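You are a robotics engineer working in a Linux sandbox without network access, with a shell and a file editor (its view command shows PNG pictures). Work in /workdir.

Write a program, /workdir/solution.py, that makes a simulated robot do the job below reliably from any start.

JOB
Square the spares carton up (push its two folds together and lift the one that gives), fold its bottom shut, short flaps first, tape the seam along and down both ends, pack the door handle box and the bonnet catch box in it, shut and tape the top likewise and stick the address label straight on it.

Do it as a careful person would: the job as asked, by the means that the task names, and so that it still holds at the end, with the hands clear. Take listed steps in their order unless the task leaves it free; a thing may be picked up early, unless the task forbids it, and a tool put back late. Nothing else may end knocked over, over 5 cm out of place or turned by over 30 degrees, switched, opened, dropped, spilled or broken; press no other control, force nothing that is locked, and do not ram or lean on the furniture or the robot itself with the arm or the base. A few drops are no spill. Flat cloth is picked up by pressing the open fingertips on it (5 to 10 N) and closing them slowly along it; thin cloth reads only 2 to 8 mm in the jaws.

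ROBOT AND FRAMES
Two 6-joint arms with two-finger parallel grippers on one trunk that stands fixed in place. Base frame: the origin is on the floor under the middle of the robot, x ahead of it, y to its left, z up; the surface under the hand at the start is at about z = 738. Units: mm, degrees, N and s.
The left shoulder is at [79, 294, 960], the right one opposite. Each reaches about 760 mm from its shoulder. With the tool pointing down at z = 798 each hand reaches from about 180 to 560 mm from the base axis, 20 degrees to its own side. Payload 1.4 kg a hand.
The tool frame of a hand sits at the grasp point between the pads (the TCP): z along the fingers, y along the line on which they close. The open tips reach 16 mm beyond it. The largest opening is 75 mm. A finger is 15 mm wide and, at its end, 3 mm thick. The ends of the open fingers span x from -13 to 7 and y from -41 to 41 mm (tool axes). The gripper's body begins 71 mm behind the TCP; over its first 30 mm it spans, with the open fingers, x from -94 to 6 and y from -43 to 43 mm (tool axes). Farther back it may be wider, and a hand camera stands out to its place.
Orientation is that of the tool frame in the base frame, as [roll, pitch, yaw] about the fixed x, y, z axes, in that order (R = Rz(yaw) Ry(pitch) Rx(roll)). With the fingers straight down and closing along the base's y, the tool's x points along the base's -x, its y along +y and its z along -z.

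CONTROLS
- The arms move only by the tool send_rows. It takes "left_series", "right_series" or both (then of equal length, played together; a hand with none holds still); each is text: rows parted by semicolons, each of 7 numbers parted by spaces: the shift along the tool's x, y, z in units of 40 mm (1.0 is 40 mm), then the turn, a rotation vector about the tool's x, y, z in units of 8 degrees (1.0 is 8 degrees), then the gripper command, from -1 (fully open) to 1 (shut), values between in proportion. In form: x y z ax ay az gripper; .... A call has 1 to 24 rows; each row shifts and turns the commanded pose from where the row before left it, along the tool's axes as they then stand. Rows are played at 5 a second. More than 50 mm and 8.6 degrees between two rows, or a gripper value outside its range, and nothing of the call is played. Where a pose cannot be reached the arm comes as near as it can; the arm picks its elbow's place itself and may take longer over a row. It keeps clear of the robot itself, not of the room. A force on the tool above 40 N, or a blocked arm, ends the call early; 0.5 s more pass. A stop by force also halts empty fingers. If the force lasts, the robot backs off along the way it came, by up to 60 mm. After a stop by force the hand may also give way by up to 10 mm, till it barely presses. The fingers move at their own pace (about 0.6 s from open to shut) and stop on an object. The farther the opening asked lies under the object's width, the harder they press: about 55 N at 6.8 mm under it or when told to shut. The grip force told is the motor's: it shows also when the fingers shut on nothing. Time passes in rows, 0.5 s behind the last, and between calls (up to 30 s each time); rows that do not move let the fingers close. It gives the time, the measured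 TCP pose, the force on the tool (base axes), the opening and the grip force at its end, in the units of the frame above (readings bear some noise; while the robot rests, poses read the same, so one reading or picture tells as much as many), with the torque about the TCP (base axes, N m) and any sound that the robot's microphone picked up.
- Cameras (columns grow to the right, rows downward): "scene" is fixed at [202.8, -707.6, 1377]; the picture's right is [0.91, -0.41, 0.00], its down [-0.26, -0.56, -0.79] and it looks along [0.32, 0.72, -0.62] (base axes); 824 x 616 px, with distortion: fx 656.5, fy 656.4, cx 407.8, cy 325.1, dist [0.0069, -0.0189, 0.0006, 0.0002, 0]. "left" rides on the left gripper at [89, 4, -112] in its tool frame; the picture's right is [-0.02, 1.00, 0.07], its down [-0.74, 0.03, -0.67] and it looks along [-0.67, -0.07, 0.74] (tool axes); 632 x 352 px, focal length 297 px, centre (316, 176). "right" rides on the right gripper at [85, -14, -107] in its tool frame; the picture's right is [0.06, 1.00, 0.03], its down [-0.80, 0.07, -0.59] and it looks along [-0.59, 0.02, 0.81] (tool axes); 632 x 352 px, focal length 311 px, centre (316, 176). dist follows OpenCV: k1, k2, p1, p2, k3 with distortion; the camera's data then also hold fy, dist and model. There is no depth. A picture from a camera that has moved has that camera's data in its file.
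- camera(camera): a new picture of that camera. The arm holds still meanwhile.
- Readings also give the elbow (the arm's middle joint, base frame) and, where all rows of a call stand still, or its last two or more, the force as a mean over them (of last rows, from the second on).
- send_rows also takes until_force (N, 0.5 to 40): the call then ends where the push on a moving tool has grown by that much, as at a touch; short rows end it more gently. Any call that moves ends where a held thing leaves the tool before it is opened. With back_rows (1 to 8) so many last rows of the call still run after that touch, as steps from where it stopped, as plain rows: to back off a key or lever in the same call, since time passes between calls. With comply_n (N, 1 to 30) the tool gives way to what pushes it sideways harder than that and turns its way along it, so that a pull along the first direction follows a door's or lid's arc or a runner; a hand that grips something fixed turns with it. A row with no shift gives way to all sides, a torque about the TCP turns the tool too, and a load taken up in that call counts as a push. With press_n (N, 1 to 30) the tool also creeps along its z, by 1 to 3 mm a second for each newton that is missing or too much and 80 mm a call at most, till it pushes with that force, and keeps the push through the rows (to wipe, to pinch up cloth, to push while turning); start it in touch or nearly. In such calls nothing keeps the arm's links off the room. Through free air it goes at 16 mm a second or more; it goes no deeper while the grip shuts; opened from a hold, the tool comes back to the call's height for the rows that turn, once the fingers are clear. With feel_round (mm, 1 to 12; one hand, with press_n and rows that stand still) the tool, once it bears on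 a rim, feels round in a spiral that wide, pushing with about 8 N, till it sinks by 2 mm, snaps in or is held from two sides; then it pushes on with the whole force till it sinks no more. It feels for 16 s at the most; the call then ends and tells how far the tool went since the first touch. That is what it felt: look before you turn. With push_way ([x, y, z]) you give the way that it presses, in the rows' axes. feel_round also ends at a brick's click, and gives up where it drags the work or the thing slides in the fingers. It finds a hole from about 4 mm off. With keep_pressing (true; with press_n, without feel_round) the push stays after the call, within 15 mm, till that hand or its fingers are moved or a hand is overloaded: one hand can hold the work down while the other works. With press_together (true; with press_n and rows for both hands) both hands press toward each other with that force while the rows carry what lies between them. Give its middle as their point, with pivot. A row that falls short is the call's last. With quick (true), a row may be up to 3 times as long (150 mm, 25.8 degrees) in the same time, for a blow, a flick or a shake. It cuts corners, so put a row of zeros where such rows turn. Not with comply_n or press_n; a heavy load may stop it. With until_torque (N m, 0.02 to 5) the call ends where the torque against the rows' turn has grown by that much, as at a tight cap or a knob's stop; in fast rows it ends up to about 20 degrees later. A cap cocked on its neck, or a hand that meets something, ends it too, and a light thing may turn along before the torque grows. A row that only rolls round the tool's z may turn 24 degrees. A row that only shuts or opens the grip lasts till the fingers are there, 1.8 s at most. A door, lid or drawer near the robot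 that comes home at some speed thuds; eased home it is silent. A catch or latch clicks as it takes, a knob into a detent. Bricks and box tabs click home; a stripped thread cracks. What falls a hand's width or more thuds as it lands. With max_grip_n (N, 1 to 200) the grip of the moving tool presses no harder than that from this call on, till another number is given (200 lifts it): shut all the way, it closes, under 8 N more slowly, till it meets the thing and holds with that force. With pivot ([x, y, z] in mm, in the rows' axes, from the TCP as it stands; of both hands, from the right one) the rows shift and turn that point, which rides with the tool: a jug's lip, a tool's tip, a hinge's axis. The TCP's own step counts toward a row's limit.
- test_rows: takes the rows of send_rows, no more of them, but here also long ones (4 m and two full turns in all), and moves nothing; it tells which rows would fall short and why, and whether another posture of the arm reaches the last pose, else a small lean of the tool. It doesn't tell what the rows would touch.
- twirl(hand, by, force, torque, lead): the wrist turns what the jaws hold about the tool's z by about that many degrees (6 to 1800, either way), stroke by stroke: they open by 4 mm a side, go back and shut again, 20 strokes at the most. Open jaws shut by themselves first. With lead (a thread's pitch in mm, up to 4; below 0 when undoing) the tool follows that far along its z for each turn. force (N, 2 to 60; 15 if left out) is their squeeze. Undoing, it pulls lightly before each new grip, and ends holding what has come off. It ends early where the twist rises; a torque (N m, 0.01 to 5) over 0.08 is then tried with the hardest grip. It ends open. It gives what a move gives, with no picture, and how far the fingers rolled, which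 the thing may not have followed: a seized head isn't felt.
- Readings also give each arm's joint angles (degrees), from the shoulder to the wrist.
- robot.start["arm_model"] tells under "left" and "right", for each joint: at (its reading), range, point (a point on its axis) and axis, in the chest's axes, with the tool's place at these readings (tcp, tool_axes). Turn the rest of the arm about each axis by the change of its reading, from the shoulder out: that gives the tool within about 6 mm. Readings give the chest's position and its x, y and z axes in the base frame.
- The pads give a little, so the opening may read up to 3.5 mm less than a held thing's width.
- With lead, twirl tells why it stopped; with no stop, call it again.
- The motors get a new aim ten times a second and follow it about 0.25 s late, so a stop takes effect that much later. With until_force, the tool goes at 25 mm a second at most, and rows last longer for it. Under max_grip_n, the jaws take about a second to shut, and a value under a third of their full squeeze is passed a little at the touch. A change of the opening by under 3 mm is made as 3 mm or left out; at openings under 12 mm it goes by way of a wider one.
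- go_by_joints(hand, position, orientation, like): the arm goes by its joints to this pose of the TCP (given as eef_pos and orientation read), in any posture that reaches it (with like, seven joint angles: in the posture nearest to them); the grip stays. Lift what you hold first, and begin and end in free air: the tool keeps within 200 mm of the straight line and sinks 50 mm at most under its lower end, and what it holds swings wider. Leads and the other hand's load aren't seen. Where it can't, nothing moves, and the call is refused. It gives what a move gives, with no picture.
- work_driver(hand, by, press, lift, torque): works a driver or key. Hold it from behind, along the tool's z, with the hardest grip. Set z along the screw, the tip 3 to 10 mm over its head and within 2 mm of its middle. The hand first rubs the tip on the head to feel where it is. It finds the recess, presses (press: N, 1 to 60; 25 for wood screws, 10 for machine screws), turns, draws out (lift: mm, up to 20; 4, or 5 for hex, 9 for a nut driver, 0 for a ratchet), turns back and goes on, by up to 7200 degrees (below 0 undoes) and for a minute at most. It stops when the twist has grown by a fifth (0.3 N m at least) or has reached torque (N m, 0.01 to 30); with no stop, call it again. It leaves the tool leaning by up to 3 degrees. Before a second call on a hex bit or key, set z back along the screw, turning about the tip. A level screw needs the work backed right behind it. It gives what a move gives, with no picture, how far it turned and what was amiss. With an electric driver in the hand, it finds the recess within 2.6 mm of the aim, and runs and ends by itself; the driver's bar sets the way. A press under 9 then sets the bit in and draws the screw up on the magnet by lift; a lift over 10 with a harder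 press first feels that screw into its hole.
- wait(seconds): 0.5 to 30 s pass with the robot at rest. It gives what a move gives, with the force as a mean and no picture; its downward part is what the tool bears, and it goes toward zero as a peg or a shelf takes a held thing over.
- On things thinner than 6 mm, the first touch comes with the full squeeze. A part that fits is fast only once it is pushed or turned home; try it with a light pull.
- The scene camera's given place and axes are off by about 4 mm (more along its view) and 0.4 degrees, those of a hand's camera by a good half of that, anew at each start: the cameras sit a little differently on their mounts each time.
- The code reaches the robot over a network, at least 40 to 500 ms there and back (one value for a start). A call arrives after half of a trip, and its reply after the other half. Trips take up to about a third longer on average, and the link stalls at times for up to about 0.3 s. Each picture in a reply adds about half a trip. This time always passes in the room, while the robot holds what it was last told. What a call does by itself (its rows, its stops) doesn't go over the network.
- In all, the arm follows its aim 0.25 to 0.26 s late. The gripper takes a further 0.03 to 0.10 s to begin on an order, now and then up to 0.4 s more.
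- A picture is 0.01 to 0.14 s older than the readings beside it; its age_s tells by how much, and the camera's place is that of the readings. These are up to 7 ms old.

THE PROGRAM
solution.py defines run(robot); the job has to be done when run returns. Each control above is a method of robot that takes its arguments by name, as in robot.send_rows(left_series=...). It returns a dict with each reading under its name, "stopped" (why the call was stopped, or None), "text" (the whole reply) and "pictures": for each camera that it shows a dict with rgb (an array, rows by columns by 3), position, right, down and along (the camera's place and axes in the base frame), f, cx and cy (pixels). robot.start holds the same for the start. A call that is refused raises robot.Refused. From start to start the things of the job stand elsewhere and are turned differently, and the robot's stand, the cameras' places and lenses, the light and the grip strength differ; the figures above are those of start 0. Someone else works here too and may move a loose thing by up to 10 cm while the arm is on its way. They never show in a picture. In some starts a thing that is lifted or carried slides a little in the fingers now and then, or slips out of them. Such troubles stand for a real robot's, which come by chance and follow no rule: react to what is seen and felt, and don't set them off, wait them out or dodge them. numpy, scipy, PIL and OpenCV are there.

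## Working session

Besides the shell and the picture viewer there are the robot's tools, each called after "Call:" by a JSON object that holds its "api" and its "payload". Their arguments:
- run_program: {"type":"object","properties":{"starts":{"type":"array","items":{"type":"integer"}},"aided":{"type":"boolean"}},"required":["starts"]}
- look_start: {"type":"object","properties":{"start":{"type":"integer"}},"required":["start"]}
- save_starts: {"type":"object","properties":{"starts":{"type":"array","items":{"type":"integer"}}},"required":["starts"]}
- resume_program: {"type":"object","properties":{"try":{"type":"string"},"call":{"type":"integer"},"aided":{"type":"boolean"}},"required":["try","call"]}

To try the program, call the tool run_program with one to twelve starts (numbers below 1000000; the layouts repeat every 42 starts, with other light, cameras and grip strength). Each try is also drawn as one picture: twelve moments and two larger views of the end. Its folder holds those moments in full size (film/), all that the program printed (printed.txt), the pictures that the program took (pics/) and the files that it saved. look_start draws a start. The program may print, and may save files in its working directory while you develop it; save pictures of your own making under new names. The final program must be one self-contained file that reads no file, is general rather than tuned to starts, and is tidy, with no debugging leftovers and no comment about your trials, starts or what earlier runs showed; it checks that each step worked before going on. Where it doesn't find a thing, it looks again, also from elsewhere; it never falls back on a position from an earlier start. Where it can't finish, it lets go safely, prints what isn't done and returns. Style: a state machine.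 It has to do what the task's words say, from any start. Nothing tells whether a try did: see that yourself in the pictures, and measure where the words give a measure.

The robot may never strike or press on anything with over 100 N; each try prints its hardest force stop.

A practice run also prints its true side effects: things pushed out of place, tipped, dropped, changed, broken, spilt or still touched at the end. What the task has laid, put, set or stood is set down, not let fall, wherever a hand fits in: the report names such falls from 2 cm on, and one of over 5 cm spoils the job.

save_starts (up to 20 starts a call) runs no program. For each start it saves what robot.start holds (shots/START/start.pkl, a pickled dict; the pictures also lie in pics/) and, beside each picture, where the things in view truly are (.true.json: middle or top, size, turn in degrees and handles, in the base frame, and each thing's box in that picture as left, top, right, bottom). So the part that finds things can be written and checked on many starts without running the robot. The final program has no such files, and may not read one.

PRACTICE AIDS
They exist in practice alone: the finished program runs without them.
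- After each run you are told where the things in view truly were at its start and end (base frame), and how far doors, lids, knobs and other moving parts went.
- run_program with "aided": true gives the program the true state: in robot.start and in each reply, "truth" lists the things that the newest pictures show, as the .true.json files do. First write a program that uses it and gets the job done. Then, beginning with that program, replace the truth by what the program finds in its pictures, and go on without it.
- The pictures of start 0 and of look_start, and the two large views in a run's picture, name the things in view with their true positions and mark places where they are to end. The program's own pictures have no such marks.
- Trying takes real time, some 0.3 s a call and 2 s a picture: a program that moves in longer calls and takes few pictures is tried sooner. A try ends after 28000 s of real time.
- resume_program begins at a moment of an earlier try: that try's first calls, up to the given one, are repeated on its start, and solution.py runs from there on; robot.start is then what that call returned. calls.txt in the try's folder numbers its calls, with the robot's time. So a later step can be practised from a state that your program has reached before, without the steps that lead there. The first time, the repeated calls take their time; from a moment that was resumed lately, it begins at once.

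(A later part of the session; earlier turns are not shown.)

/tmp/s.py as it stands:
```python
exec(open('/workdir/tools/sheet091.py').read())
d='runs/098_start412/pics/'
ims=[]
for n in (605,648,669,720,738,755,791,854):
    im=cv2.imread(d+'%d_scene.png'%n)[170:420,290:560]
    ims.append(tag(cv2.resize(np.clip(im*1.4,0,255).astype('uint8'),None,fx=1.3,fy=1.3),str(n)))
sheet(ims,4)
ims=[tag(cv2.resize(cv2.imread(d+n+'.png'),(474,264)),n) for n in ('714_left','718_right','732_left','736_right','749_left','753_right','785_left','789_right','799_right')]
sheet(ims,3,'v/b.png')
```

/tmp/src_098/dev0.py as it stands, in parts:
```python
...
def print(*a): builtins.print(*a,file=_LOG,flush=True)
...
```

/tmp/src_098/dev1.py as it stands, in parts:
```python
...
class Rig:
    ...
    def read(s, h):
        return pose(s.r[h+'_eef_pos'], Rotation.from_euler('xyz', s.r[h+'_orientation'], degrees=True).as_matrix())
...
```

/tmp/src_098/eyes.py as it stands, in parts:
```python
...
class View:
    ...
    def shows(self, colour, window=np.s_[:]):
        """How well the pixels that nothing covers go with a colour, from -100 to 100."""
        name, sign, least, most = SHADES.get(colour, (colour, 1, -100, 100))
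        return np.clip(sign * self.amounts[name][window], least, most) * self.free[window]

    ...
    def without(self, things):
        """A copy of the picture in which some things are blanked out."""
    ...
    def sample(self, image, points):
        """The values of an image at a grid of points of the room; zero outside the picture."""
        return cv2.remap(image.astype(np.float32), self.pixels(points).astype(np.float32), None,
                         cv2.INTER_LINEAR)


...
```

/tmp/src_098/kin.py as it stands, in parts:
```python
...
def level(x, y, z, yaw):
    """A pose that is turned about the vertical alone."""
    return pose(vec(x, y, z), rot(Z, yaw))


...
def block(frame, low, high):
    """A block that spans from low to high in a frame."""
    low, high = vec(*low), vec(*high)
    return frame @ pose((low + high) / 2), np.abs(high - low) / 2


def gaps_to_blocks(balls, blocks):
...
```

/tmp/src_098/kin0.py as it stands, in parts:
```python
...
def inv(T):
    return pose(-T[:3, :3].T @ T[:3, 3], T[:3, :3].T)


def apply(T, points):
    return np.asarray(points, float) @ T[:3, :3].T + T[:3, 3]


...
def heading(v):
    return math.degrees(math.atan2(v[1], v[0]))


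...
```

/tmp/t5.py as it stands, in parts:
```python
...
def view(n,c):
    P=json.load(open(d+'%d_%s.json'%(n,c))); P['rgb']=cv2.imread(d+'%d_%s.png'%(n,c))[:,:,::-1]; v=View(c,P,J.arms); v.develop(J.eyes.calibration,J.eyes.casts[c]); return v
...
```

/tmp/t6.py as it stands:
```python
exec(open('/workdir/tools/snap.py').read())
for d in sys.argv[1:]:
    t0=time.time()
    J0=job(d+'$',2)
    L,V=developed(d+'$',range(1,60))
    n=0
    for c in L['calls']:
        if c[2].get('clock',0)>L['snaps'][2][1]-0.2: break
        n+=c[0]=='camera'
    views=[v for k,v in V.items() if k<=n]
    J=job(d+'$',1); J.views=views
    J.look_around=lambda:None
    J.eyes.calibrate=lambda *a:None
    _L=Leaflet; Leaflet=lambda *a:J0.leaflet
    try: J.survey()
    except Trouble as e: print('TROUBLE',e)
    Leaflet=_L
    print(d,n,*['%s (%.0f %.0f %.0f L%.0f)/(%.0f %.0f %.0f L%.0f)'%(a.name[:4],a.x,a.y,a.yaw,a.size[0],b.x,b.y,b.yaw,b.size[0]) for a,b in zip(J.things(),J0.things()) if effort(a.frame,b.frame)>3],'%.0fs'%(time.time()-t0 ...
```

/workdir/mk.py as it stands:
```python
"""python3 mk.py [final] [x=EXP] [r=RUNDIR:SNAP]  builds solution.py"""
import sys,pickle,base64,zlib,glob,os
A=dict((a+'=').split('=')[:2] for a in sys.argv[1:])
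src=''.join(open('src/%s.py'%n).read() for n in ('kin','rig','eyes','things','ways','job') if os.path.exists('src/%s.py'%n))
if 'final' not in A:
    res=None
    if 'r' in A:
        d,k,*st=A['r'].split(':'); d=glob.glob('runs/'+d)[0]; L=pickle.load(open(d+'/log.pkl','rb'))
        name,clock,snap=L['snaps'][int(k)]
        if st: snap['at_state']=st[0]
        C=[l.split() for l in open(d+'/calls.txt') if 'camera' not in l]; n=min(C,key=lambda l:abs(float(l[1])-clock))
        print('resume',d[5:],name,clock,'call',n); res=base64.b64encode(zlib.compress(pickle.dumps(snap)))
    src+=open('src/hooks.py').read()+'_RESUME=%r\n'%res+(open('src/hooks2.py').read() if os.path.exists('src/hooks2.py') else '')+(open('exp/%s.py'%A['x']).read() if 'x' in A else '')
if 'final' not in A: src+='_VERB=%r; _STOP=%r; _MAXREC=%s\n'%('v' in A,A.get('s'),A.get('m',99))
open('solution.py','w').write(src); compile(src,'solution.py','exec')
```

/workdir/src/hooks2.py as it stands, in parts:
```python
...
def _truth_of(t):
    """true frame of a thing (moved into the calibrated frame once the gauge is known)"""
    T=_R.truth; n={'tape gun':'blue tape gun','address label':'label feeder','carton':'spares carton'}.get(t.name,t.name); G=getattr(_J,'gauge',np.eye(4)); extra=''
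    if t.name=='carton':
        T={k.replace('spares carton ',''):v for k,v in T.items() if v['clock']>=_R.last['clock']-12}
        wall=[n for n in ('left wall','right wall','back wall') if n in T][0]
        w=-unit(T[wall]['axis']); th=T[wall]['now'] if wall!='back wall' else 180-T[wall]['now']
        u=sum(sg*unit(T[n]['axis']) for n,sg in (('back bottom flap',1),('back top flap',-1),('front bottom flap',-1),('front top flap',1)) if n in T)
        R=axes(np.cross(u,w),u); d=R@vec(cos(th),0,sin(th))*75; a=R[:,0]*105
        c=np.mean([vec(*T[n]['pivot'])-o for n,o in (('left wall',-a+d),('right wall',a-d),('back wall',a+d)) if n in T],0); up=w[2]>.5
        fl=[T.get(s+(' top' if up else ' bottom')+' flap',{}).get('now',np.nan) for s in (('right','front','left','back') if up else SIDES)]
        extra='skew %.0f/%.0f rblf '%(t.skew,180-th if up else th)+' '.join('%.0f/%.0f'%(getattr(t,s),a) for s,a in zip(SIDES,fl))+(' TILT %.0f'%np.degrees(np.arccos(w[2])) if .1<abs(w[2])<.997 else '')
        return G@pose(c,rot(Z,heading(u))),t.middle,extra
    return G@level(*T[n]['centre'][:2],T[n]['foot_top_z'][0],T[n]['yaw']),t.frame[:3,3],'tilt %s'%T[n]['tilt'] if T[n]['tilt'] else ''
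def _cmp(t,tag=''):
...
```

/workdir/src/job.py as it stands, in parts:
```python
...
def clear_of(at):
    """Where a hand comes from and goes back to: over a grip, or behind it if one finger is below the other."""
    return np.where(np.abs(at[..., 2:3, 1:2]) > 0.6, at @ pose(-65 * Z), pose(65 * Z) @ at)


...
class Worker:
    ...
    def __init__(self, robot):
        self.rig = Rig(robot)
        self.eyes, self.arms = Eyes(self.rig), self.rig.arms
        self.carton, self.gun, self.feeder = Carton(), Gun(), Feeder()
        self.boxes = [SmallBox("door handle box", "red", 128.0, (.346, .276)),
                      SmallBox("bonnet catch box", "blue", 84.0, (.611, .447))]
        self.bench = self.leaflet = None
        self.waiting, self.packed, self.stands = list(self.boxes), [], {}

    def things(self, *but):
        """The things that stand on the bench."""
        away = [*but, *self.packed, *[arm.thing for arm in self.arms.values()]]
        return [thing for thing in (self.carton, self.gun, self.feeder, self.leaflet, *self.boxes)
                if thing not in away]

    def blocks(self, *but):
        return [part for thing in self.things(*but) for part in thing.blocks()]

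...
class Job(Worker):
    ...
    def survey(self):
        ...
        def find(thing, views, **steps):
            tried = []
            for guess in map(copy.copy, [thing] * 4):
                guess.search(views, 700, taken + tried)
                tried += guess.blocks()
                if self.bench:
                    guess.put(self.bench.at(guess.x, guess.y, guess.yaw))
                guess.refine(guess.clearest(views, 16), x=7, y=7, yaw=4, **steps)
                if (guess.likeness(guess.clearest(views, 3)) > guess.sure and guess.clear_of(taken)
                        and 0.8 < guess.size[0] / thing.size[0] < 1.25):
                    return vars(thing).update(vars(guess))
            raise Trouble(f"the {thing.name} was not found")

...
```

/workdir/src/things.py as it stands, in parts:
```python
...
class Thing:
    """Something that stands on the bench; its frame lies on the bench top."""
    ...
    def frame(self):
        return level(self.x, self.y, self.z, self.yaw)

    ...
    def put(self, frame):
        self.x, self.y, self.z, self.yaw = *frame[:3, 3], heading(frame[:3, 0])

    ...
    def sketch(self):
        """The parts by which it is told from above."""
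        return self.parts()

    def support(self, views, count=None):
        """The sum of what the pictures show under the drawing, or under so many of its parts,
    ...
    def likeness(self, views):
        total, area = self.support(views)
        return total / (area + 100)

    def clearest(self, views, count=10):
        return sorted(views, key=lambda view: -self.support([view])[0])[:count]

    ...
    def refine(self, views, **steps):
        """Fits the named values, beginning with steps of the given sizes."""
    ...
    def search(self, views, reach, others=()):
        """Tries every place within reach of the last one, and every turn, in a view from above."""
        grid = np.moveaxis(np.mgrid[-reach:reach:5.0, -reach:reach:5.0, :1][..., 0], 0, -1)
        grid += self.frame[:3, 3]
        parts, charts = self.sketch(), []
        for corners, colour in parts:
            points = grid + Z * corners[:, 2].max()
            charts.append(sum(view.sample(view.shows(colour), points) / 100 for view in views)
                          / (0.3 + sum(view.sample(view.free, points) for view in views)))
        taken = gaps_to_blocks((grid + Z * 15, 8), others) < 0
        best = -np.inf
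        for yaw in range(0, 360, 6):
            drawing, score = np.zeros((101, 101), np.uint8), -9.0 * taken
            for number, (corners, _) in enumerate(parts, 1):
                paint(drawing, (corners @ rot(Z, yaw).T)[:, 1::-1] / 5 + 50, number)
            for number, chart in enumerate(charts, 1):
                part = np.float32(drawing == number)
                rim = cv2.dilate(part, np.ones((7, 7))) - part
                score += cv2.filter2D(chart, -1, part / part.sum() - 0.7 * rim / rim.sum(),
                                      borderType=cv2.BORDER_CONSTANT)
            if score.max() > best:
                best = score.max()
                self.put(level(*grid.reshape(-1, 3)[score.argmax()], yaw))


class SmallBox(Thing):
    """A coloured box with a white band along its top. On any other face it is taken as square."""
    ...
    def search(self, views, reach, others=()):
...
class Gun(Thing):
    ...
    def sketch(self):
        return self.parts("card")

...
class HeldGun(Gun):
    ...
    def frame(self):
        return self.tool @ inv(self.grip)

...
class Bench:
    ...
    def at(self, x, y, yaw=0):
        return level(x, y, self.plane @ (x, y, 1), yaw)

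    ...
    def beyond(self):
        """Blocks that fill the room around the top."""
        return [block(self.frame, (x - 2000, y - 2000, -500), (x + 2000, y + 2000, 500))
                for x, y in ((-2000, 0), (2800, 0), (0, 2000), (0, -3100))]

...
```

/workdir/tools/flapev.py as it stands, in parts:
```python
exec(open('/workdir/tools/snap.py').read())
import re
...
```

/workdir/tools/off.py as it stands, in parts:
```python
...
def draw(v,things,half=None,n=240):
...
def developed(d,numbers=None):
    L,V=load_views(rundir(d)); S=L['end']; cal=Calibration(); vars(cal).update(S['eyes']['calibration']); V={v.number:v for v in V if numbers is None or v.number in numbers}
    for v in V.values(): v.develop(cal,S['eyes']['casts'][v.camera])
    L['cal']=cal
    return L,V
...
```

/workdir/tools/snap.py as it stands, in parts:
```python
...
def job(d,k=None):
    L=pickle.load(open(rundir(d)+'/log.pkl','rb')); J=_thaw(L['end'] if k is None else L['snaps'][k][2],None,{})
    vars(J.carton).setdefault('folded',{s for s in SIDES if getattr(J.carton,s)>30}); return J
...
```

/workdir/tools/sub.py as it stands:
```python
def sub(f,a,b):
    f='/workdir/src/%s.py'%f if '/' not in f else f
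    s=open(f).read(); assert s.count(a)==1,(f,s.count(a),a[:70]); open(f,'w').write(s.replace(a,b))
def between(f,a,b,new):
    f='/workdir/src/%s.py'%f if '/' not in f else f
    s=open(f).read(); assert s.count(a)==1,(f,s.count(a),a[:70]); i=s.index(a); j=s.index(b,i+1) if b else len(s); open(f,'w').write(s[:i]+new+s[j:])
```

```bash
cd /workdir && cat > /tmp/t4.py <<'E'
exec(open('/workdir/tools/snap.py').read())
J=job('099_start419$',2)
V=developed('099_start419$',range(1,48))[1]
views=[v.without([J.gun,J.feeder]) for v in V.values()]
T={}
for v in V.values(): T.update(v.truth)
t=T['bonnet catch box']; print(t)
F=J.gauge@level(*t['centre'][:2],t['foot_top_z'][0],t['yaw']); print(F[:3,3],heading(F[:3,0]),'bench',J.bench.frame[:3,3],heading(J.bench.frame[:3,0]),apply(inv(J.bench.frame),F[:3,3]))
print([(b.name,round(b.x),round(b.y),round(b.yaw)) for b in J.things()])
taken=J.bench.beyond()+J.gun.blocks()+J.feeder.blocks(); tried=[]
for k in range(5):
    g=SmallBox('bonnet catch box','blue',84.,J.boxes[1].proportions)
    Thing.search(g,views,700,taken+tried); print('coarse',round(g.x),round(g.y),round(g.yaw),end=' ')
    g=SmallBox('bonnet catch box','blue',84.,J.boxes[1].proportions)
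    g.search(views,700,taken+tried); tried+=g.blocks(); print('search',round(g.x),round(g.y),round(g.yaw),end=' ')
    g.put(J.bench.at(g.x,g.y,g.yaw)); g.refine(g.clearest(views,16),x=7,y=7,yaw=4,length=8); print('fit',round(g.x),round(g.y),round(g.yaw),round(g.length),g.likeness(g.clearest(views,3)),g.clear_of(taken))
g=SmallBox('bonnet catch box','blue',84.,J.boxes[1].proportions); g.put(J.bench.at(*t['centre'][:2],t['yaw']))
ar=sorted(views,key=lambda v:-g.support([v])[1])[:10]
print([(v.number,np.round(g.support([v]))) for v in ar])
ims=[draw(v,[g],160) for v in ar]
cv2.imwrite('v/a.png',np.vstack([np.hstack(ims[:5]),np.hstack(ims[5:])]))
E
python3 /tmp/t4.py; cat src/eyes.py | sed -n 1,140p
```

```text
{'name': 'bonnet catch box', 'centre': [501.0, 201.0, 750.0], 'size': [85.0, 52.0, 38.0], 'yaw': 159.0, 'tilt': 0, 'foot_top_z': [731.0, 769.0]}
[532.3 232.  717.4] 156.18085222758572 bench [560.  356.4 723. ] -45.0 [  68.4 -107.5   -5.7]
[('carton', 352, -194, -98), ('tape gun', 140, -484, -38), ('address label', 662, 14, -143), ('leaflet', 707, -373, -138), ('door handle box', 441, 51, -48), ('bonnet catch box', 627, 390, 138)]
coarse 600 305 -18 search 615 352 162 fit 627 390 138 133 0.6156533513879485 False
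coarse 600 305 -18 search 615 352 162 fit 627 390 138 133 0.6156533513879485 False
coarse 600 305 -18 search 615 352 162 fit 627 390 138 133 0.6156533513879485 False
coarse 600 305 -18 search 615 352 162 fit 627 390 138 133 0.6156533513879485 False
coarse 600 305 -18 search 615 352 162 fit 627 390 138 133 0.6156533513879485 False
[(3, array([ 413., 5417.])), (1, array([1745., 3890.])), (47, array([1868., 3694.])), (45, array([1261., 3060.])), (46, array([1084., 3033.])), (23, array([ 562., 1959.])), (11, array([ 292., 1478.])), (16, array([ 226., 1224.])), (4, array([116., 984.])), (5, array([ 12., 225.]))]


# ---------------------------------------------------------------- cameras

CAMERAS = HANDS + ("scene",)
LOOKING_YAWS = {"left": (-72, 15), "right": (-120, 72)}
FINGER_OUTLINE = np.array([(9, -3, 20), (9, 6, 20), (-14, -3, 19), (-14, 6, 19), (9, 28, -52),
                           (9, 28, -66), (9, -3, -66), (-60, -3, -33), (-94, -3, -42)], float)
PALM_OUTLINE = np.array([(8, y, z) for y in (-66, 66) for z in (-56, -90)], float)
TRUNK_OUTLINES = [np.mgrid[-110:170:8j, -440:440:23j, 825:865:2j].reshape(3, -1).T,
                  np.mgrid[-100:10:2j, -50:50:2j, 865:1700:20j].reshape(3, -1).T]
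# Colours that are told by others: by which, with what sign, and within what bounds.
SHADES = {"pale": ("dark", -1, -100, 100), "any": ("dark", 0, 0, 0),
          "no card": ("card", -1, -100, 100), "no warm": ("warm", -1, -100, 0),
          **{"some " + name: (name, 1, -25, 100) for name in ("red", "blue", "warm", "card")}}


def small_move(values):
    return pose(values[:3], from_rotvec(values[3:]))


def paint(image, corners, value=1):
    """Fills the convex hull of some pixel positions."""
    hull = cv2.convexHull(np.rint(np.clip(corners, -4000, 4000) * 16).astype(np.int32))
    cv2.fillConvexPoly(image, hull, value, cv2.LINE_8, 4)


class View:
    """A picture without distortion, and how the arms were read when it was taken."""

    def __init__(self, camera, picture, arms):
        self.camera, self.rgb = camera, np.ascontiguousarray(picture["rgb"], np.uint8)
        self.lens = np.array([[picture["f"], 0, picture["cx"] - 0.5],
                              [0, picture.get("fy", picture["f"]), picture["cy"] - 0.5], [0, 0, 1]])
        if "dist" in picture:
            self.rgb = cv2.undistort(self.rgb, self.lens, np.array(picture["dist"], float))
        self.given = pose(picture["position"], axes(picture["along"], picture["right"]))
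        self.place = self.given
        if camera in arms:
            self.given = inv(arms[camera].reading) @ self.given
        self.joints = {hand: arm.read_joints for hand, arm in arms.items()}
        self.widths = {hand: arm.width for hand, arm in arms.items()}
        self.held = {hand: arm.held for hand, arm in arms.items()}

    def depths(self, points):
        return (points - self.place[:3, 3]) @ self.place[:3, 2]

    def pixels(self, points):
        seen = (points - self.place[:3, 3]) @ self.place[:3, :3]
        return seen[..., :2] / np.maximum(seen[..., 2:], 5) @ self.lens[:2, :2] + self.lens[:2, 2]

    def robot_mask(self, offsets):
        """Where the robot's own parts may cover the picture."""
        mask = np.zeros(self.rgb.shape[:2], np.uint8)
        for points in TRUNK_OUTLINES:
            ahead = points[self.depths(points) > 20]
            if len(ahead):
                paint(mask, self.pixels(ahead))
        for hand in HANDS:
            q = self.joints[hand] + offsets[hand]
            if hand == self.camera:
                tool = link_frames(hand, q)[-1]
                finger = FINGER_OUTLINE + Y * self.widths[hand] / 2
                for outline in (finger, finger * (1, -1, 1), PALM_OUTLINE):
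                    paint(mask, self.pixels(apply(tool, outline)))
                continue
            centres, radii = arm_balls(hand, q, self.widths[hand], self.held[hand])
            for centre, radius in [*zip(centres, radii), (BASE[hand], 60)]:
                depth = self.depths(centre)
                if depth > 2 * radius:
                    size = (1.2 * radius + 5) * self.lens[0, 0] / depth
                    cv2.circle(mask, self.pixels(centre).astype(int).tolist(), int(size), 1, -1)
        return mask > 0

    def tints(self):
        """Brightness, and the logarithms of red over green and of green over blue."""
        rgb = cv2.GaussianBlur(self.rgb.astype(np.float32), (0, 0), 0.7) + 8
        return rgb.mean(2), -np.diff(np.log(rgb))

    def develop(self, calibration, cast):
        """Places the picture in the room and rates each pixel, from -100 to 100, by colours."""
        self.place = calibration.place_of(self)
        self.free = ~self.robot_mask(calibration.offsets) & self.rgb.any(2)
        bright, tints = self.tints()
        red, yellow = np.moveaxis(tints - cast, -1, 0)
        lit = np.clip((bright - 22) / 12, 0, 1)
        shade = np.log(bright + 10)
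        total, share = [cv2.blur(np.float32(image * self.free), (41, 41)) for image in (shade, 1)]
        dark = (total / np.maximum(share, 1e-3) - shade) / 0.2
        redness = lit * (red - 0.8 * np.maximum(yellow, 0)) / 0.1 - np.interp(bright, (45, 75), (4.4, 2.4))
        brown, blue = lit * (0.5 * red + 0.87 * yellow), lit * (-0.8 * red - 0.6 * yellow)
        amounts = {"card": np.minimum(brown / 0.065 - 2, -redness),
                   "warm": np.minimum(red / 0.05 - 4, (135 - bright) / 20),
                   "red": redness, "blue": blue / 0.1 - 2.2,
                   "bluish": np.maximum(blue / 0.04 - 3.5, np.interp(bright, (180, 220), (-1, -0.1))),
                   "ink": lit * np.minimum(yellow - 0.1, 0.15 * yellow - red) / 0.04,
                   "dark": dark}
        amounts["grey"] = np.clip(-np.maximum(amounts["card"], amounts["bluish"]), -1, 0.2)
        self.amounts = {name: np.int8(100 * np.clip(amount, -1, 1)) for name, amount in amounts.items()}

    def shows(self, colour, window=np.s_[:]):
        """How well the pixels that nothing covers go with a colour, from -100 to 100."""
        name, sign, least, most = SHADES.get(colour, (colour, 1, -100, 100))
        return np.clip(sign * self.amounts[name][window], least, most) * self.free[window]

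    @cached_property
    def slopes(self):
        """How fast the logarithm of the brightness changes across and down the picture."""
        return np.dstack(np.gradient(np.log(self.tints()[0] + 10))[::-1]) * self.free[..., None]

    def without(self, things):
        """A copy of the picture in which some things are blanked out."""
        mask, view = np.zeros(self.free.shape, np.uint8), copy.copy(self)
        for thing in things:
            for corners, _ in thing.parts():
                corners = apply(thing.frame, corners)
                if self.depths(corners).min() > 10:
                    paint(mask, self.pixels(corners))
        view.free = self.free & (cv2.dilate(mask, np.ones((5, 5))) == 0)
        return view

    def sample(self, image, points):
        """The values of an image at a grid of points of the room; zero outside the picture."""
        return cv2.remap(image.astype(np.float32), self.pixels(points).astype(np.float32), None,
                         cv2.INTER_LINEAR)


def colour_cast(views):
    """The tint that a camera gives to grey."""
    tints = np.vstack([tints[(bright > 80) & (bright < 235)][::7]
                       for bright, tints in map(View.tints, views)])
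    cast = np.zeros(2, np.float32)
    for radius in (0.3, 0.15, 0.08):
        cast = np.median(tints[np.linalg.norm(tints - cast, axis=1) < radius], 0)
    return cast


def features_of(view):
    """Directions (camera axes) and descriptors of the marked spots in a picture."""
    free = ~view.robot_mask({hand: 0 for hand in HANDS})
```

View /workdir/v/a.png

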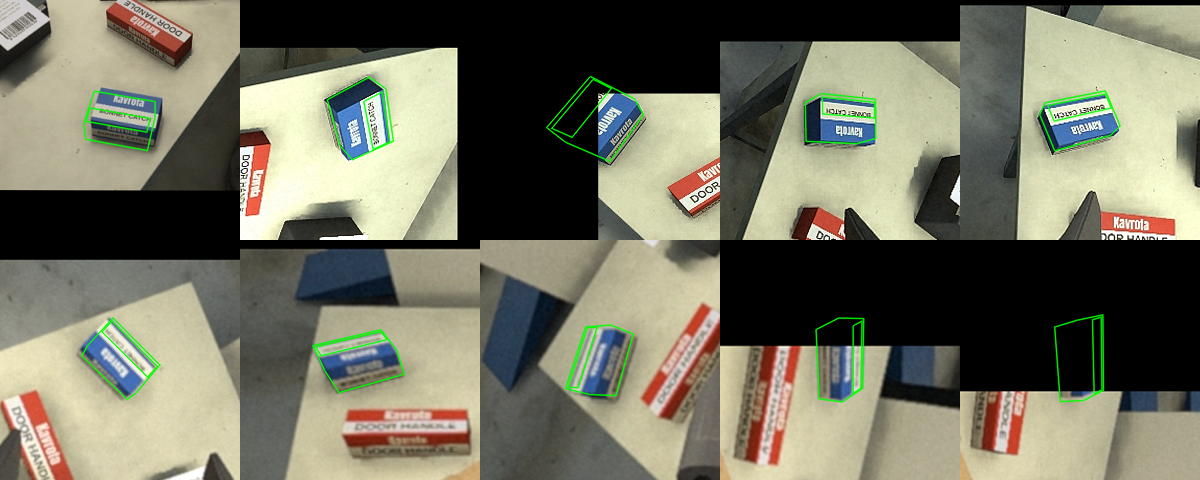

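```bash
cd /workdir && python3 - <<'E'
exec(open('/workdir/tools/sub.py').read())
sub('things','''        parts, charts = self.sketch(), []
        for corners, colour in parts:
            points = grid + Z * corners[:, 2].max()
            charts.append(sum(view.sample(view.shows(colour), points) / 100 for view in views)
                          / (0.3 + sum(view.sample(view.free, points) for view in views)))
        taken = gaps_to_blocks((grid + Z * 15, 8), others) < 0
''','''        parts, charts, taken = self.sketch(), [], gaps_to_blocks((grid + Z * 15, 8), others) < 0
        for corners, colour in parts:
            points = grid + Z * corners[:, 2].max()
            charts.append(sum(view.sample(view.shows(colour), points) / 100 for view in views)
                          / (0.3 + sum(view.sample(view.free, points) for view in views)))
            charts[-1][taken & (charts[-1] > 0)] = 0
''')
sub('job','''                tried += guess.blocks()
''','''                tried.append(block(guess.frame, (-60, -60, 0), (60, 60, 100)))
''')
E
sed -i 's/^for d in sys.argv\[1:\]:/_s=Thing.search\ndef _ss(self,*a): _s(self,*a); N.append(self.name[0])\nThing.search=_ss\nfor d in sys.argv[1:]:\n    N=[]/; s/print(d,n,/print(d,"".join(N),/' /tmp/t6.py
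A=$(ls runs | grep -E '^(099|096|095|092)_start[0-9]+$' | while read d; do [ -f runs/$d/log.pkl ] && [ -d runs/$d/pics ] && echo $d; done); echo $A | wc -w
(python3 /tmp/t6.py $(echo "$A" | awk 'NR%2') > /tmp/a.txt 2>&1 &
python3 /tmp/t6.py $(echo "$A" | awk 'NR%2==0') > /tmp/b.txt 2>&1; wait); sort /tmp/a.txt /tmp/b.txt | cut -c1-200
```

```text
44
092_start330 ctadb 19s
092_start331 ctadb 19s
092_start332 ctadb 20s
092_start333 ctadb 21s
092_start334 ctadb 18s
092_start335 ctadb 20s
092_start337 ctadb 20s
092_start339 ctadb 16s
092_start341 ctadb 19s
092_start343 ctadb 19s
092_start346 ctadb 20s
092_start348 ctadb 20s
095_start337 ctadb 19s
095_start350 ctadb 19s
095_start355 ctadb 19s
095_start357 ctadb 19s
095_start358 ctadb 19s
095_start359 ctadb 20s
095_start365 ctadb 19s
095_start369 ctadb 21s
095_start372 ctadb 19s
095_start377 ctadb 20s
095_start381 ctadb 19s
095_start390 ctadb 20s
096_start380 ctadb 19s
096_start382 ctadb 20s
096_start384 ctadb 20s
096_start386 ctadb 20s
096_start390 ctadb 18s
096_start391 ctadb 19s
096_start393 ctadb 19s
096_start394 ctadb 18s
096_start395 ctadb 18s
096_start396 ctadb 17s
096_start398 ctadb 17s
096_start402 ctadb 17s
099_start412 ctadb 17s
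099_start418 ctadb 18s
099_start419 ctadbb bonn (495 197 158 L85)/(627 390 138 L133) 18s
099_start420 ctadb 17s
099_start429 ctadb 16s
099_start430 ctadb 18s
099_start431 ctadb 17s
099_start454 ctadb 17s
```

```bash
cd /workdir && rm -rf /tmp/src_100 && cp -r src /tmp/src_100 && python3 mk.py m=20 && df -h /workdir | tail -1
```

```text
/dev/vda        252G   16G   66G  19% /
```

Call:
{"api": "run_program", "payload": {"starts": [419,421,422,423,424,425,426,427,428,432,433,434], "aided": true}}

```text
start 419: the program ran to its end; ended at 2043 s after 1011 calls; force stops 0; side effects: none; picture: runs/100_start419/film.png
truly, at the start (base frame, mm): spares carton middle [376.0, -118.0, 733.0], turned -97.0 degrees; door handle box middle [449.0, 54.0, 749.0], turned -47.0 degrees; spares carton inside top [332.0, -112.0, 810.0], turned -97.0 degrees; bonnet catch box middle [501.0, 201.0, 750.0], turned 159.0 degrees; address label middle [656.0, 40.0, 806.0], turned -142.0 degrees; spares carton back wall middle [356.0, -267.0, 742.0], turned to 178.0 degrees (shut 90.0, open 0.0); spares carton back bottom flap middle [268.0, -255.0, 742.0], turned to 0.0 degrees (shut 90.0, open 0.0); spares carton back top flap middle [445.0, -278.0, 742.0], turned to 0.0 degrees (shut 90.0, open 0.0); spares carton left wall middle [380.0, -88.0, 739.0], turned to 2.0 degrees (shut 90.0, open 0.0); spares carton front bottom flap middle [288.0, -106.0, 733.0], turned to 0.0 degrees (shut 90.0, open 0.0); spares carton front top flap middle [464.0, -129.0, 733.0], turned to 0.0 degrees (shut 90.0, open 0.0); spares carton left bottom flap middle [295.0, -77.0, 739.0], turned to 0.0 degrees (shut 90.0, open 0.0); spares carton left top flap middle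 [464.0, -99.0, 739.0], turned to 0.0 degrees (shut 90.0, open 0.0); blue tape gun middle [147.0, -481.0, 760.0], turned -39.0 degrees; leaflet middle [709.0, -376.0, 864.0], turned -137.0 degrees; label feeder middle [672.0, 20.0, 769.0], turned -142.0 degrees
truly, at the end (base frame, mm): spares carton middle [476.0, -39.0, 784.0], turned -44.0 degrees; address label middle [446.0, -66.0, 837.0], turned -132.0 degrees; spares carton back top flap middle [400.0, -127.0, 834.0], turned to 90.2 degrees (shut 90.0, open 0.0); spares carton back wall middle [374.0, -155.0, 784.0], turned to 92.5 degrees (shut 90.0, open 0.0); blue tape gun middle [166.0, -498.0, 760.0], turned -30.0 degrees; spares carton right top flap middle [473.0, -146.0, 830.0], turned to 89.9 degrees (shut 90.0, open 0.0); spares carton left top flap middle [376.0, -48.0, 830.0], turned to 89.9 degrees (shut 90.0, open 0.0); spares carton left wall middle [347.0, -23.0, 784.0], turned to 87.5 degrees (shut 90.0, open 0.0); spares carton front top flap middle [449.0, -67.0, 834.0], turned to 89.8 degrees (shut 90.0, open 0.0); spares carton right wall middle [502.0, -171.0, 784.0], turned to 87.5 degrees (shut 90.0, open 0.0)
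truly, parts that move: spares carton back wall turns from 90 (shut) to 0 (open) degrees: 178 at the start, 45 to 178 on the way, 92.5 at the end; spares carton back bottom flap turns from 90 (shut) to 0 (open) degrees: 0 at the start, -17.7 to 90.3 on the way, 90 at the end; spares carton back top flap turns from 90 (shut) to 0 (open) degrees: 0 at the start, -8.7 to 90.3 on the way, 90.2 at the end; spares carton left wall turns from 90 (shut) to 0 (open) degrees: 2 at the start, 2 to 135 on the way, 87.5 at the end; spares carton front bottom flap turns from 90 (shut) to 0 (open) degrees: 0 at the start, -13.9 to 90.3 on the way, 90 at the end; spares carton front top flap turns from 90 (shut) to 0 (open) degrees: 0 at the start, -19.9 to 90.3 on the way, 89.8 at the end; spares carton left bottom flap turns from 90 (shut) to 0 (open) degrees: 0 at the start, -16.2 to 148.9 on the way, 89.7 at the end; spares carton left top flap turns from 90 (shut) to 0 (open) degrees: 0 at the start, -15.3 to 136.8 on the way, 89.9 at the end

start 421: the program ran to its end; ended at 2900 s after 1396 calls; force stops 0; side effects: none; picture: runs/100_start421/film.png
truly, at the start (base frame, mm): spares carton middle [415.0, -253.0, 740.0], turned -87.0 degrees; door handle box middle [530.0, -107.0, 757.0], turned -27.0 degrees; spares carton inside top [370.0, -255.0, 817.0], turned -87.0 degrees; bonnet catch box middle [306.0, -69.0, 758.0], turned 122.0 degrees; address label middle [583.0, 36.0, 813.0], turned -76.0 degrees; spares carton left bottom flap middle [328.0, -227.0, 746.0], turned to 0.0 degrees (shut 90.0, open 0.0); spares carton front bottom flap middle [326.0, -258.0, 740.0], turned to 0.0 degrees (shut 90.0, open 0.0); spares carton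 left wall middle [413.0, -222.0, 746.0], turned to 2.0 degrees (shut 90.0, open 0.0); spares carton back bottom flap middle [335.0, -407.0, 749.0], turned to 0.0 degrees (shut 90.0, open 0.0); spares carton back wall middle [423.0, -402.0, 749.0], turned to 178.0 degrees (shut 90.0, open 0.0); spares carton left top flap middle [498.0, -218.0, 746.0], turned to 0.0 degrees (shut 90.0, open 0.0); spares carton front top flap middle [503.0, -247.0, 740.0], turned to 0.0 degrees (shut 90.0, open 0.0); spares carton back top flap middle [512.0, -397.0, 749.0], turned to 0.0 degrees (shut 90.0, open 0.0)
truly, at the end (base frame, mm): spares carton middle [506.0, -133.0, 790.0], turned -43.0 degrees; address label middle [481.0, -162.0, 843.0], turned -133.0 degrees; spares carton back top flap middle [430.0, -220.0, 841.0], turned to 90.2 degrees (shut 90.0, open 0.0); spares carton back wall middle [404.0, -248.0, 791.0], turned to 91.8 degrees (shut 90.0, open 0.0); spares carton left top flap middle [406.0, -143.0, 837.0], turned to 89.9 degrees (shut 90.0, open 0.0); spares carton right top flap middle [505.0, -238.0, 837.0], turned to 89.9 degrees (shut 90.0, open 0.0); spares carton left wall middle [377.0, -117.0, 790.0], turned to 88.2 degrees (shut 90.0, open 0.0); spares carton front top flap middle [480.0, -160.0, 841.0], turned to 90.2 degrees (shut 90.0, open 0.0); spares carton right wall middle [533.0, -263.0, 790.0], turned to 88.2 degrees (shut 90.0, open 0.0)
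truly, parts that move: spares carton left bottom flap turns from 90 (shut) to 0 (open) degrees: 0 at the start, -14.6 to 149.7 on the way, 89.7 at the end; spares carton front bottom flap turns from 90 (shut) to 0 (open) degrees: 0 at the start, -15.5 to 90.3 on the way, 90 at the end; spares carton left wall turns from 90 (shut) to 0 (open) degrees: 2 at the start, 2 to 135 on the way, 88.2 at the end; spares carton back bottom flap turns from 90 (shut) to 0 (open) degrees: 0 at the start, -17.6 to 90.3 on the way, 90 at the end; spares carton back wall turns from 90 (shut) to 0 (open) degrees: 178 at the start, 45 to 178 on the way, 91.8 at the end; spares carton left top flap turns from 90 (shut) to 0 (open) degrees: 0 at the start, -15.2 to 134.8 on the way, 89.9 at the end; spares carton front top flap turns from 90 (shut) to 0 (open) degrees: 0 at the start, -2 to 90.3 on the way, 90.2 at the end; spares carton back top flap turns from 90 (shut) to 0 (open) degrees: 0 at the start, -10.6 to 90.3 on the way, 90.2 at the end

start 422: the program ran to its end; ended at 1913 s after 955 calls; force stops 0; side effects: none; picture: runs/100_start422/film.png
truly, at the start (base frame, mm): door handle box middle [420.0, 116.0, 763.0], turned -123.0 degrees; spares carton inside top [448.0, -109.0, 824.0], turned -116.0 degrees; bonnet catch box middle [358.0, 243.0, 764.0], turned -147.0 degrees; address label middle [522.0, 197.0, 820.0], turned -101.0 degrees; spares carton front bottom flap middle [408.0, -90.0, 747.0], turned to 0.0 degrees (shut 90.0, open 0.0); spares carton left bottom flap middle [425.0, -65.0, 753.0], turned to 0.0 degrees (shut 90.0, open 0.0); spares carton back bottom flap middle [342.0, -225.0, 756.0], turned to 0.0 degrees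 (shut 90.0, open 0.0); spares carton right bottom flap middle [333.0, -254.0, 750.0], turned to -0.0 degrees (shut 90.0, open 0.0); spares carton left wall middle [501.0, -102.0, 753.0], turned to 2.0 degrees (shut 90.0, open 0.0); spares carton back wall middle [422.0, -264.0, 756.0], turned to 178.0 degrees (shut 90.0, open 0.0); spares carton right wall middle [409.0, -291.0, 750.0], turned to 2.0 degrees (shut 90.0, open 0.0); spares carton left top flap middle [577.0, -139.0, 753.0], turned to 0.0 degrees (shut 90.0, open 0.0); spares carton front top flap middle [568.0, -168.0, 747.0], turned to 0.0 degrees (shut 90.0, open 0.0); spares carton back top flap middle [502.0, -303.0, 756.0], turned to 0.0 degrees (shut 90.0, open 0.0); label feeder middle [548.0, 192.0, 783.0], turned -101.0 degrees; spares carton right top flap middle [485.0, -328.0, 750.0], turned to -0.0 degrees (shut 90.0, open 0.0)
truly, at the end (base frame, mm): spares carton middle [461.0, -40.0, 798.0], turned -45.0 degrees; address label middle [432.0, -73.0, 851.0], turned -134.0 degrees; spares carton back top flap middle [383.0, -125.0, 848.0], turned to 90.2 degrees (shut 90.0, open 0.0); spares carton back wall middle [356.0, -152.0, 798.0], turned to 92.4 degrees (shut 90.0, open 0.0); spares carton right top flap middle [455.0, -146.0, 844.0], turned to 90.0 degrees (shut 90.0, open 0.0); spares carton left top flap middle [361.0, -46.0, 844.0], turned to 90.4 degrees (shut 90.0, open 0.0); spares carton left wall middle [333.0, -20.0, 798.0], turned to 87.6 degrees (shut 90.0, open 0.0); spares carton front top flap middle [434.0, -66.0, 848.0], turned to 90.3 degrees (shut 90.0, open 0.0); spares carton right wall middle [483.0, -172.0, 798.0], turned to 87.6 degrees (shut 90.0,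 open 0.0)
truly, parts that move: spares carton front bottom flap turns from 90 (shut) to 0 (open) degrees: 0 at the start, -15.1 to 90.3 on the way, 90 at the end; spares carton left bottom flap turns from 90 (shut) to 0 (open) degrees: 0 at the start, -15 to 149.7 on the way, 89.7 at the end; spares carton back bottom flap turns from 90 (shut) to 0 (open) degrees: 0 at the start, -16.5 to 90.3 on the way, 90 at the end; spares carton right bottom flap turns from 90 (shut) to 0 (open) degrees: -0 at the start, -0.3 to 144.9 on the way, 89.7 at the end; spares carton left wall turns from 90 (shut) to 0 (open) degrees: 2 at the start, 2 to 135 on the way, 87.6 at the end; spares carton back wall turns from 90 (shut) to 0 (open) degrees: 178 at the start, 45 to 178 on the way, 92.4 at the end; spares carton right wall turns from 90 (shut) to 0 (open) degrees: 2 at the start, 2 to 135 on the way, 87.6 at the end; spares carton left top flap turns from 90 (shut) to 0 (open) degrees: 0 at the start, -14.5 to 150.2 on the way, 90.4 at the end

start 423: the program ran to its end; ended at 2490 s after 1247 calls; force stops 0; side effects: none; picture: runs/100_start423/film.png
truly, at the start (base frame, mm): spares carton middle [381.0, -39.0, 739.0], turned -112.0 degrees; door handle box middle [287.0, 253.0, 756.0], turned 96.0 degrees; spares carton inside top [340.0, -22.0, 816.0], turned -112.0 degrees; bonnet catch box middle [206.0, 245.0, 757.0], turned 88.0 degrees; address label middle [490.0, 152.0, 812.0], turned -86.0 degrees; spares carton front bottom flap middle [299.0, -6.0, 739.0], turned to 0.0 degrees (shut 90.0, open 0.0); spares carton left bottom flap middle [313.0, 21.0, 745.0], turned to 0.0 degrees (shut 90.0, open 0.0); spares carton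 back bottom flap middle [243.0, -145.0, 748.0], turned to 0.0 degrees (shut 90.0, open 0.0); spares carton left wall middle [392.0, -11.0, 745.0], turned to 2.0 degrees (shut 90.0, open 0.0); spares carton right bottom flap middle [236.0, -175.0, 742.0], turned to -0.0 degrees (shut 90.0, open 0.0); spares carton back wall middle [326.0, -178.0, 748.0], turned to 178.0 degrees (shut 90.0, open 0.0); spares carton right wall middle [314.0, -206.0, 742.0], turned to 2.0 degrees (shut 90.0, open 0.0); spares carton left top flap middle [471.0, -42.0, 745.0], turned to 0.0 degrees (shut 90.0, open 0.0); spares carton front top flap middle [464.0, -72.0, 739.0], turned to 0.0 degrees (shut 90.0, open 0.0); spares carton back top flap middle [408.0, -211.0, 748.0], turned to 0.0 degrees (shut 90.0, open 0.0); spares carton right top flap middle [393.0, -238.0, 742.0], turned to -0.0 degrees (shut 90.0, open 0.0)
truly, at the end (base frame, mm): spares carton middle [469.0, -58.0, 790.0], turned -46.0 degrees; address label middle [434.0, -85.0, 843.0], turned -136.0 degrees; spares carton back top flap middle [390.0, -142.0, 840.0], turned to 90.2 degrees (shut 90.0, open 0.0); spares carton back wall middle [362.0, -168.0, 790.0], turned to 92.6 degrees (shut 90.0, open 0.0); blue tape gun middle [359.0, -474.0, 766.0], turned 41.0 degrees; spares carton right top flap middle [462.0, -164.0, 836.0], turned to 90.0 degrees (shut 90.0, open 0.0); spares carton left top flap middle [369.0, -62.0, 836.0], turned to 90.0 degrees (shut 90.0, open 0.0); spares carton left wall middle [342.0, -36.0, 790.0], turned to 87.4 degrees (shut 90.0, open 0.0); spares carton front top flap middle [441.0, -84.0, 840.0], turned to 90.3 degrees (shut 90.0, open 0.0); spares carton right wall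 middle [489.0, -190.0, 790.0], turned to 87.4 degrees (shut 90.0, open 0.0)
truly, parts that move: spares carton front bottom flap turns from 90 (shut) to 0 (open) degrees: 0 at the start, -13.7 to 90.3 on the way, 90 at the end; spares carton left bottom flap turns from 90 (shut) to 0 (open) degrees: 0 at the start, -15.8 to 148.4 on the way, 89.7 at the end; spares carton back bottom flap turns from 90 (shut) to 0 (open) degrees: 0 at the start, -19.3 to 90.3 on the way, 90 at the end; spares carton left wall turns from 90 (shut) to 0 (open) degrees: 2 at the start, 2 to 135 on the way, 87.4 at the end; spares carton right bottom flap turns from 90 (shut) to 0 (open) degrees: -0 at the start, -0.3 to 145.1 on the way, 89.7 at the end; spares carton back wall turns from 90 (shut) to 0 (open) degrees: 178 at the start, 45 to 178 on the way, 92.6 at the end; spares carton right wall turns from 90 (shut) to 0 (open) degrees: 2 at the start, 2 to 135 on the way, 87.4 at the end; spares carton left top flap turns from 90 (shut) to 0 (open) degrees: 0 at the start, -15.8 to 134.4 on the way, 90 at the end

start 424: the program ran to its end; ended at 2383 s after 1200 calls; force stops 0; side effects: none; picture: runs/100_start424/film.png
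truly, at the start (base frame, mm): spares carton middle [392.0, -265.0, 735.0], turned -12.0 degrees; door handle box middle [471.0, -19.0, 752.0], turned -176.0 degrees; spares carton inside top [383.0, -308.0, 812.0], turned -12.0 degrees; bonnet catch box middle [599.0, 89.0, 753.0], turned -165.0 degrees; address label middle [611.0, -66.0, 809.0], turned -96.0 degrees; spares carton left wall middle [363.0, -258.0, 742.0], turned to 2.0 degrees (shut 90.0, open 0.0); spares carton left bottom flap middle [344.0, -341.0, 742.0], turned to 0.0 degrees (shut 90.0, open 0.0); spares carton left top flap middle [381.0, -175.0, 742.0], turned to 0.0 degrees (shut 90.0, open 0.0); spares carton front bottom flap middle [373.0, -351.0, 735.0], turned to 0.0 degrees (shut 90.0, open 0.0); spares carton front top flap middle [411.0, -178.0, 735.0], turned to 0.0 degrees (shut 90.0, open 0.0); spares carton back wall middle [539.0, -297.0, 744.0], turned to 178.0 degrees (shut 90.0, open 0.0); spares carton back bottom flap middle [519.0, -384.0, 744.0], turned to 0.0 degrees (shut 90.0, open 0.0); spares carton back top flap middle [558.0, -210.0, 744.0], turned to 0.0 degrees (shut 90.0, open 0.0)
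truly, at the end (base frame, mm): spares carton middle [433.0, -135.0, 786.0], turned -42.0 degrees; address label middle [405.0, -163.0, 838.0], turned -132.0 degrees; spares carton back top flap middle [360.0, -225.0, 836.0], turned to 90.2 degrees (shut 90.0, open 0.0); spares carton left top flap middle [334.0, -147.0, 833.0], turned to 90.0 degrees (shut 90.0, open 0.0); spares carton back wall middle [334.0, -253.0, 786.0], turned to 92.4 degrees (shut 90.0, open 0.0); spares carton right top flap middle [434.0, -241.0, 833.0], turned to 90.0 degrees (shut 90.0, open 0.0); spares carton front top flap middle [408.0, -163.0, 836.0], turned to 90.3 degrees (shut 90.0, open 0.0); spares carton left wall middle [305.0, -122.0, 786.0], turned to 87.6 degrees (shut 90.0, open 0.0); spares carton right wall middle [463.0, -266.0, 786.0], turned to 87.6 degrees (shut 90.0, open 0.0)
truly, parts that move: spares carton left wall turns from 90 (shut) to 0 (open) degrees: 2 at the start, 2 to 135 on the way, 87.6 at the end; spares carton left bottom flap turns from 90 (shut) to 0 (open) degrees: 0 at the start, -15.6 to 148.5 on the way, 89.7 at the end; spares carton left top flap turns from 90 (shut) to 0 (open) degrees: 0 at the start, -15.4 to 148.5 on the way, 90 at the end; spares carton front bottom flap turns from 90 (shut) to 0 (open) degrees: 0 at the start, -13.4 to 90.3 on the way, 90 at the end; spares carton front top flap turns from 90 (shut) to 0 (open) degrees: 0 at the start, -19.2 to 90.3 on the way, 90.3 at the end; spares carton back wall turns from 90 (shut) to 0 (open) degrees: 178 at the start, 45 to 178 on the way, 92.4 at the end; spares carton back bottom flap turns from 90 (shut) to 0 (open) degrees: 0 at the start, -17.8 to 90.3 on the way, 90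 at the end; spares carton back top flap turns from 90 (shut) to 0 (open) degrees: 0 at the start, -17.8 to 90.3 on the way, 90.2 at the end

start 425: the program ran to its end; ended at 2102 s after 942 calls; force stops 0; side effects: none; picture: runs/100_start425/film.png
truly, at the start (base frame, mm): spares carton middle [501.0, -174.0, 742.0], turned -65.0 degrees; door handle box middle [384.0, 77.0, 757.0], turned 174.0 degrees; spares carton inside top [461.0, -192.0, 819.0], turned -65.0 degrees; bonnet catch box middle [334.0, 220.0, 758.0], turned 84.0 degrees; address label middle [542.0, 123.0, 816.0], turned -60.0 degrees; spares carton left bottom flap middle [412.0, -181.0, 749.0], turned to 0.0 degrees (shut 90.0, open 0.0); spares carton front bottom flap middle [421.0, -210.0, 742.0], turned to 0.0 degrees (shut 90.0, open 0.0); spares carton left wall middle [489.0, -146.0, 749.0], turned to 2.0 degrees (shut 90.0, open 0.0); spares carton back bottom flap middle [483.0, -347.0, 751.0], turned to 0.0 degrees (shut 90.0, open 0.0); spares carton left top flap middle [566.0, -111.0, 749.0], turned to 0.0 degrees (shut 90.0, open 0.0); spares carton back wall middle [564.0, -310.0, 751.0], turned to 178.0 degrees (shut 90.0, open 0.0); spares carton front top flap middle [582.0, -137.0, 742.0], turned to 0.0 degrees (shut 90.0, open 0.0); label feeder middle [565.0, 136.0, 778.0], turned -60.0 degrees; spares carton back top flap middle [645.0, -273.0, 751.0], turned to 0.0 degrees (shut 90.0, open 0.0); blue tape gun middle [560.0, -498.0, 769.0], turned 24.0 degrees
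truly, at the end (base frame, mm): spares carton middle [503.0, -95.0, 793.0], turned -43.0 degrees; address label middle [477.0, -129.0, 846.0], turned -132.0 degrees; spares carton back top flap middle [429.0, -184.0, 843.0], turned to 90.2 degrees (shut 90.0, open 0.0); spares carton back wall middle [403.0, -212.0, 793.0], turned to 92.5 degrees (shut 90.0, open 0.0); spares carton left top flap middle [404.0, -106.0, 840.0], turned to 89.9 degrees (shut 90.0, open 0.0); spares carton right top flap middle [503.0, -202.0, 840.0], turned to 89.9 degrees (shut 90.0, open 0.0); spares carton front top flap middle [477.0, -123.0, 843.0], turned to 90.2 degrees (shut 90.0, open 0.0); spares carton left wall middle [374.0, -82.0, 793.0], turned to 87.5 degrees (shut 90.0, open 0.0); spares carton right wall middle [532.0, -226.0, 793.0], turned to 87.5 degrees (shut 90.0, open 0.0)
truly, parts that move: spares carton left bottom flap turns from 90 (shut) to 0 (open) degrees: 0 at the start, -15.3 to 149.2 on the way, 89.7 at the end; spares carton front bottom flap turns from 90 (shut) to 0 (open) degrees: 0 at the start, -12.4 to 90.3 on the way, 90 at the end; spares carton left wall turns from 90 (shut) to 0 (open) degrees: 2 at the start, 2 to 135 on the way, 87.5 at the end; spares carton back bottom flap turns from 90 (shut) to 0 (open) degrees: 0 at the start, -18 to 90.3 on the way, 90 at the end; spares carton left top flap turns from 90 (shut) to 0 (open) degrees: 0 at the start, -15.6 to 148.8 on the way, 89.9 at the end; spares carton back wall turns from 90 (shut) to 0 (open) degrees: 178 at the start, 45 to 178 on the way, 92.5 at the end; spares carton front top flap turns from 90 (shut) to 0 (open) degrees: 0 at the start, 0 to 90.3 on the way, 90.2 at the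 end; spares carton back top flap turns from 90 (shut) to 0 (open) degrees: 0 at the start, -7.6 to 90.3 on the way, 90.2 at the end

start 426: the program ran to its end; ended at 2086 s after 1013 calls; force stops 0; side effects: none; picture: runs/100_start426/film.png
truly, at the start (base frame, mm): spares carton middle [500.0, -169.0, 738.0], turned -117.0 degrees; door handle box middle [485.0, 40.0, 755.0], turned 103.0 degrees; spares carton inside top [461.0, -149.0, 815.0], turned -117.0 degrees; bonnet catch box middle [436.0, 181.0, 756.0], turned -165.0 degrees; address label middle [593.0, 119.0, 812.0], turned -71.0 degrees; spares carton back bottom flap middle [353.0, -262.0, 747.0], turned to 0.0 degrees (shut 90.0, open 0.0); spares carton front bottom flap middle [421.0, -128.0, 738.0], turned to 0.0 degrees (shut 90.0, open 0.0); spares carton left bottom flap middle [438.0, -103.0, 745.0], turned to 0.0 degrees (shut 90.0, open 0.0); spares carton right bottom flap middle [342.0, -290.0, 741.0], turned to -0.0 degrees (shut 90.0, open 0.0); spares carton back wall middle [432.0, -302.0, 747.0], turned to 178.0 degrees (shut 90.0, open 0.0); spares carton left wall middle [514.0, -142.0, 745.0], turned to 2.0 degrees (shut 90.0, open 0.0); spares carton back top flap middle [511.0, -343.0, 747.0], turned to 0.0 degrees (shut 90.0, open 0.0); spares carton front top flap middle [579.0, -210.0, 738.0], turned to 0.0 degrees (shut 90.0, open 0.0); spares carton left top flap middle [590.0, -181.0, 745.0], turned to 0.0 degrees (shut 90.0, open 0.0); label feeder middle [618.0, 127.0, 774.0], turned -71.0 degrees; blue tape gun middle [544.0, -550.0, 765.0], turned 75.0 degrees
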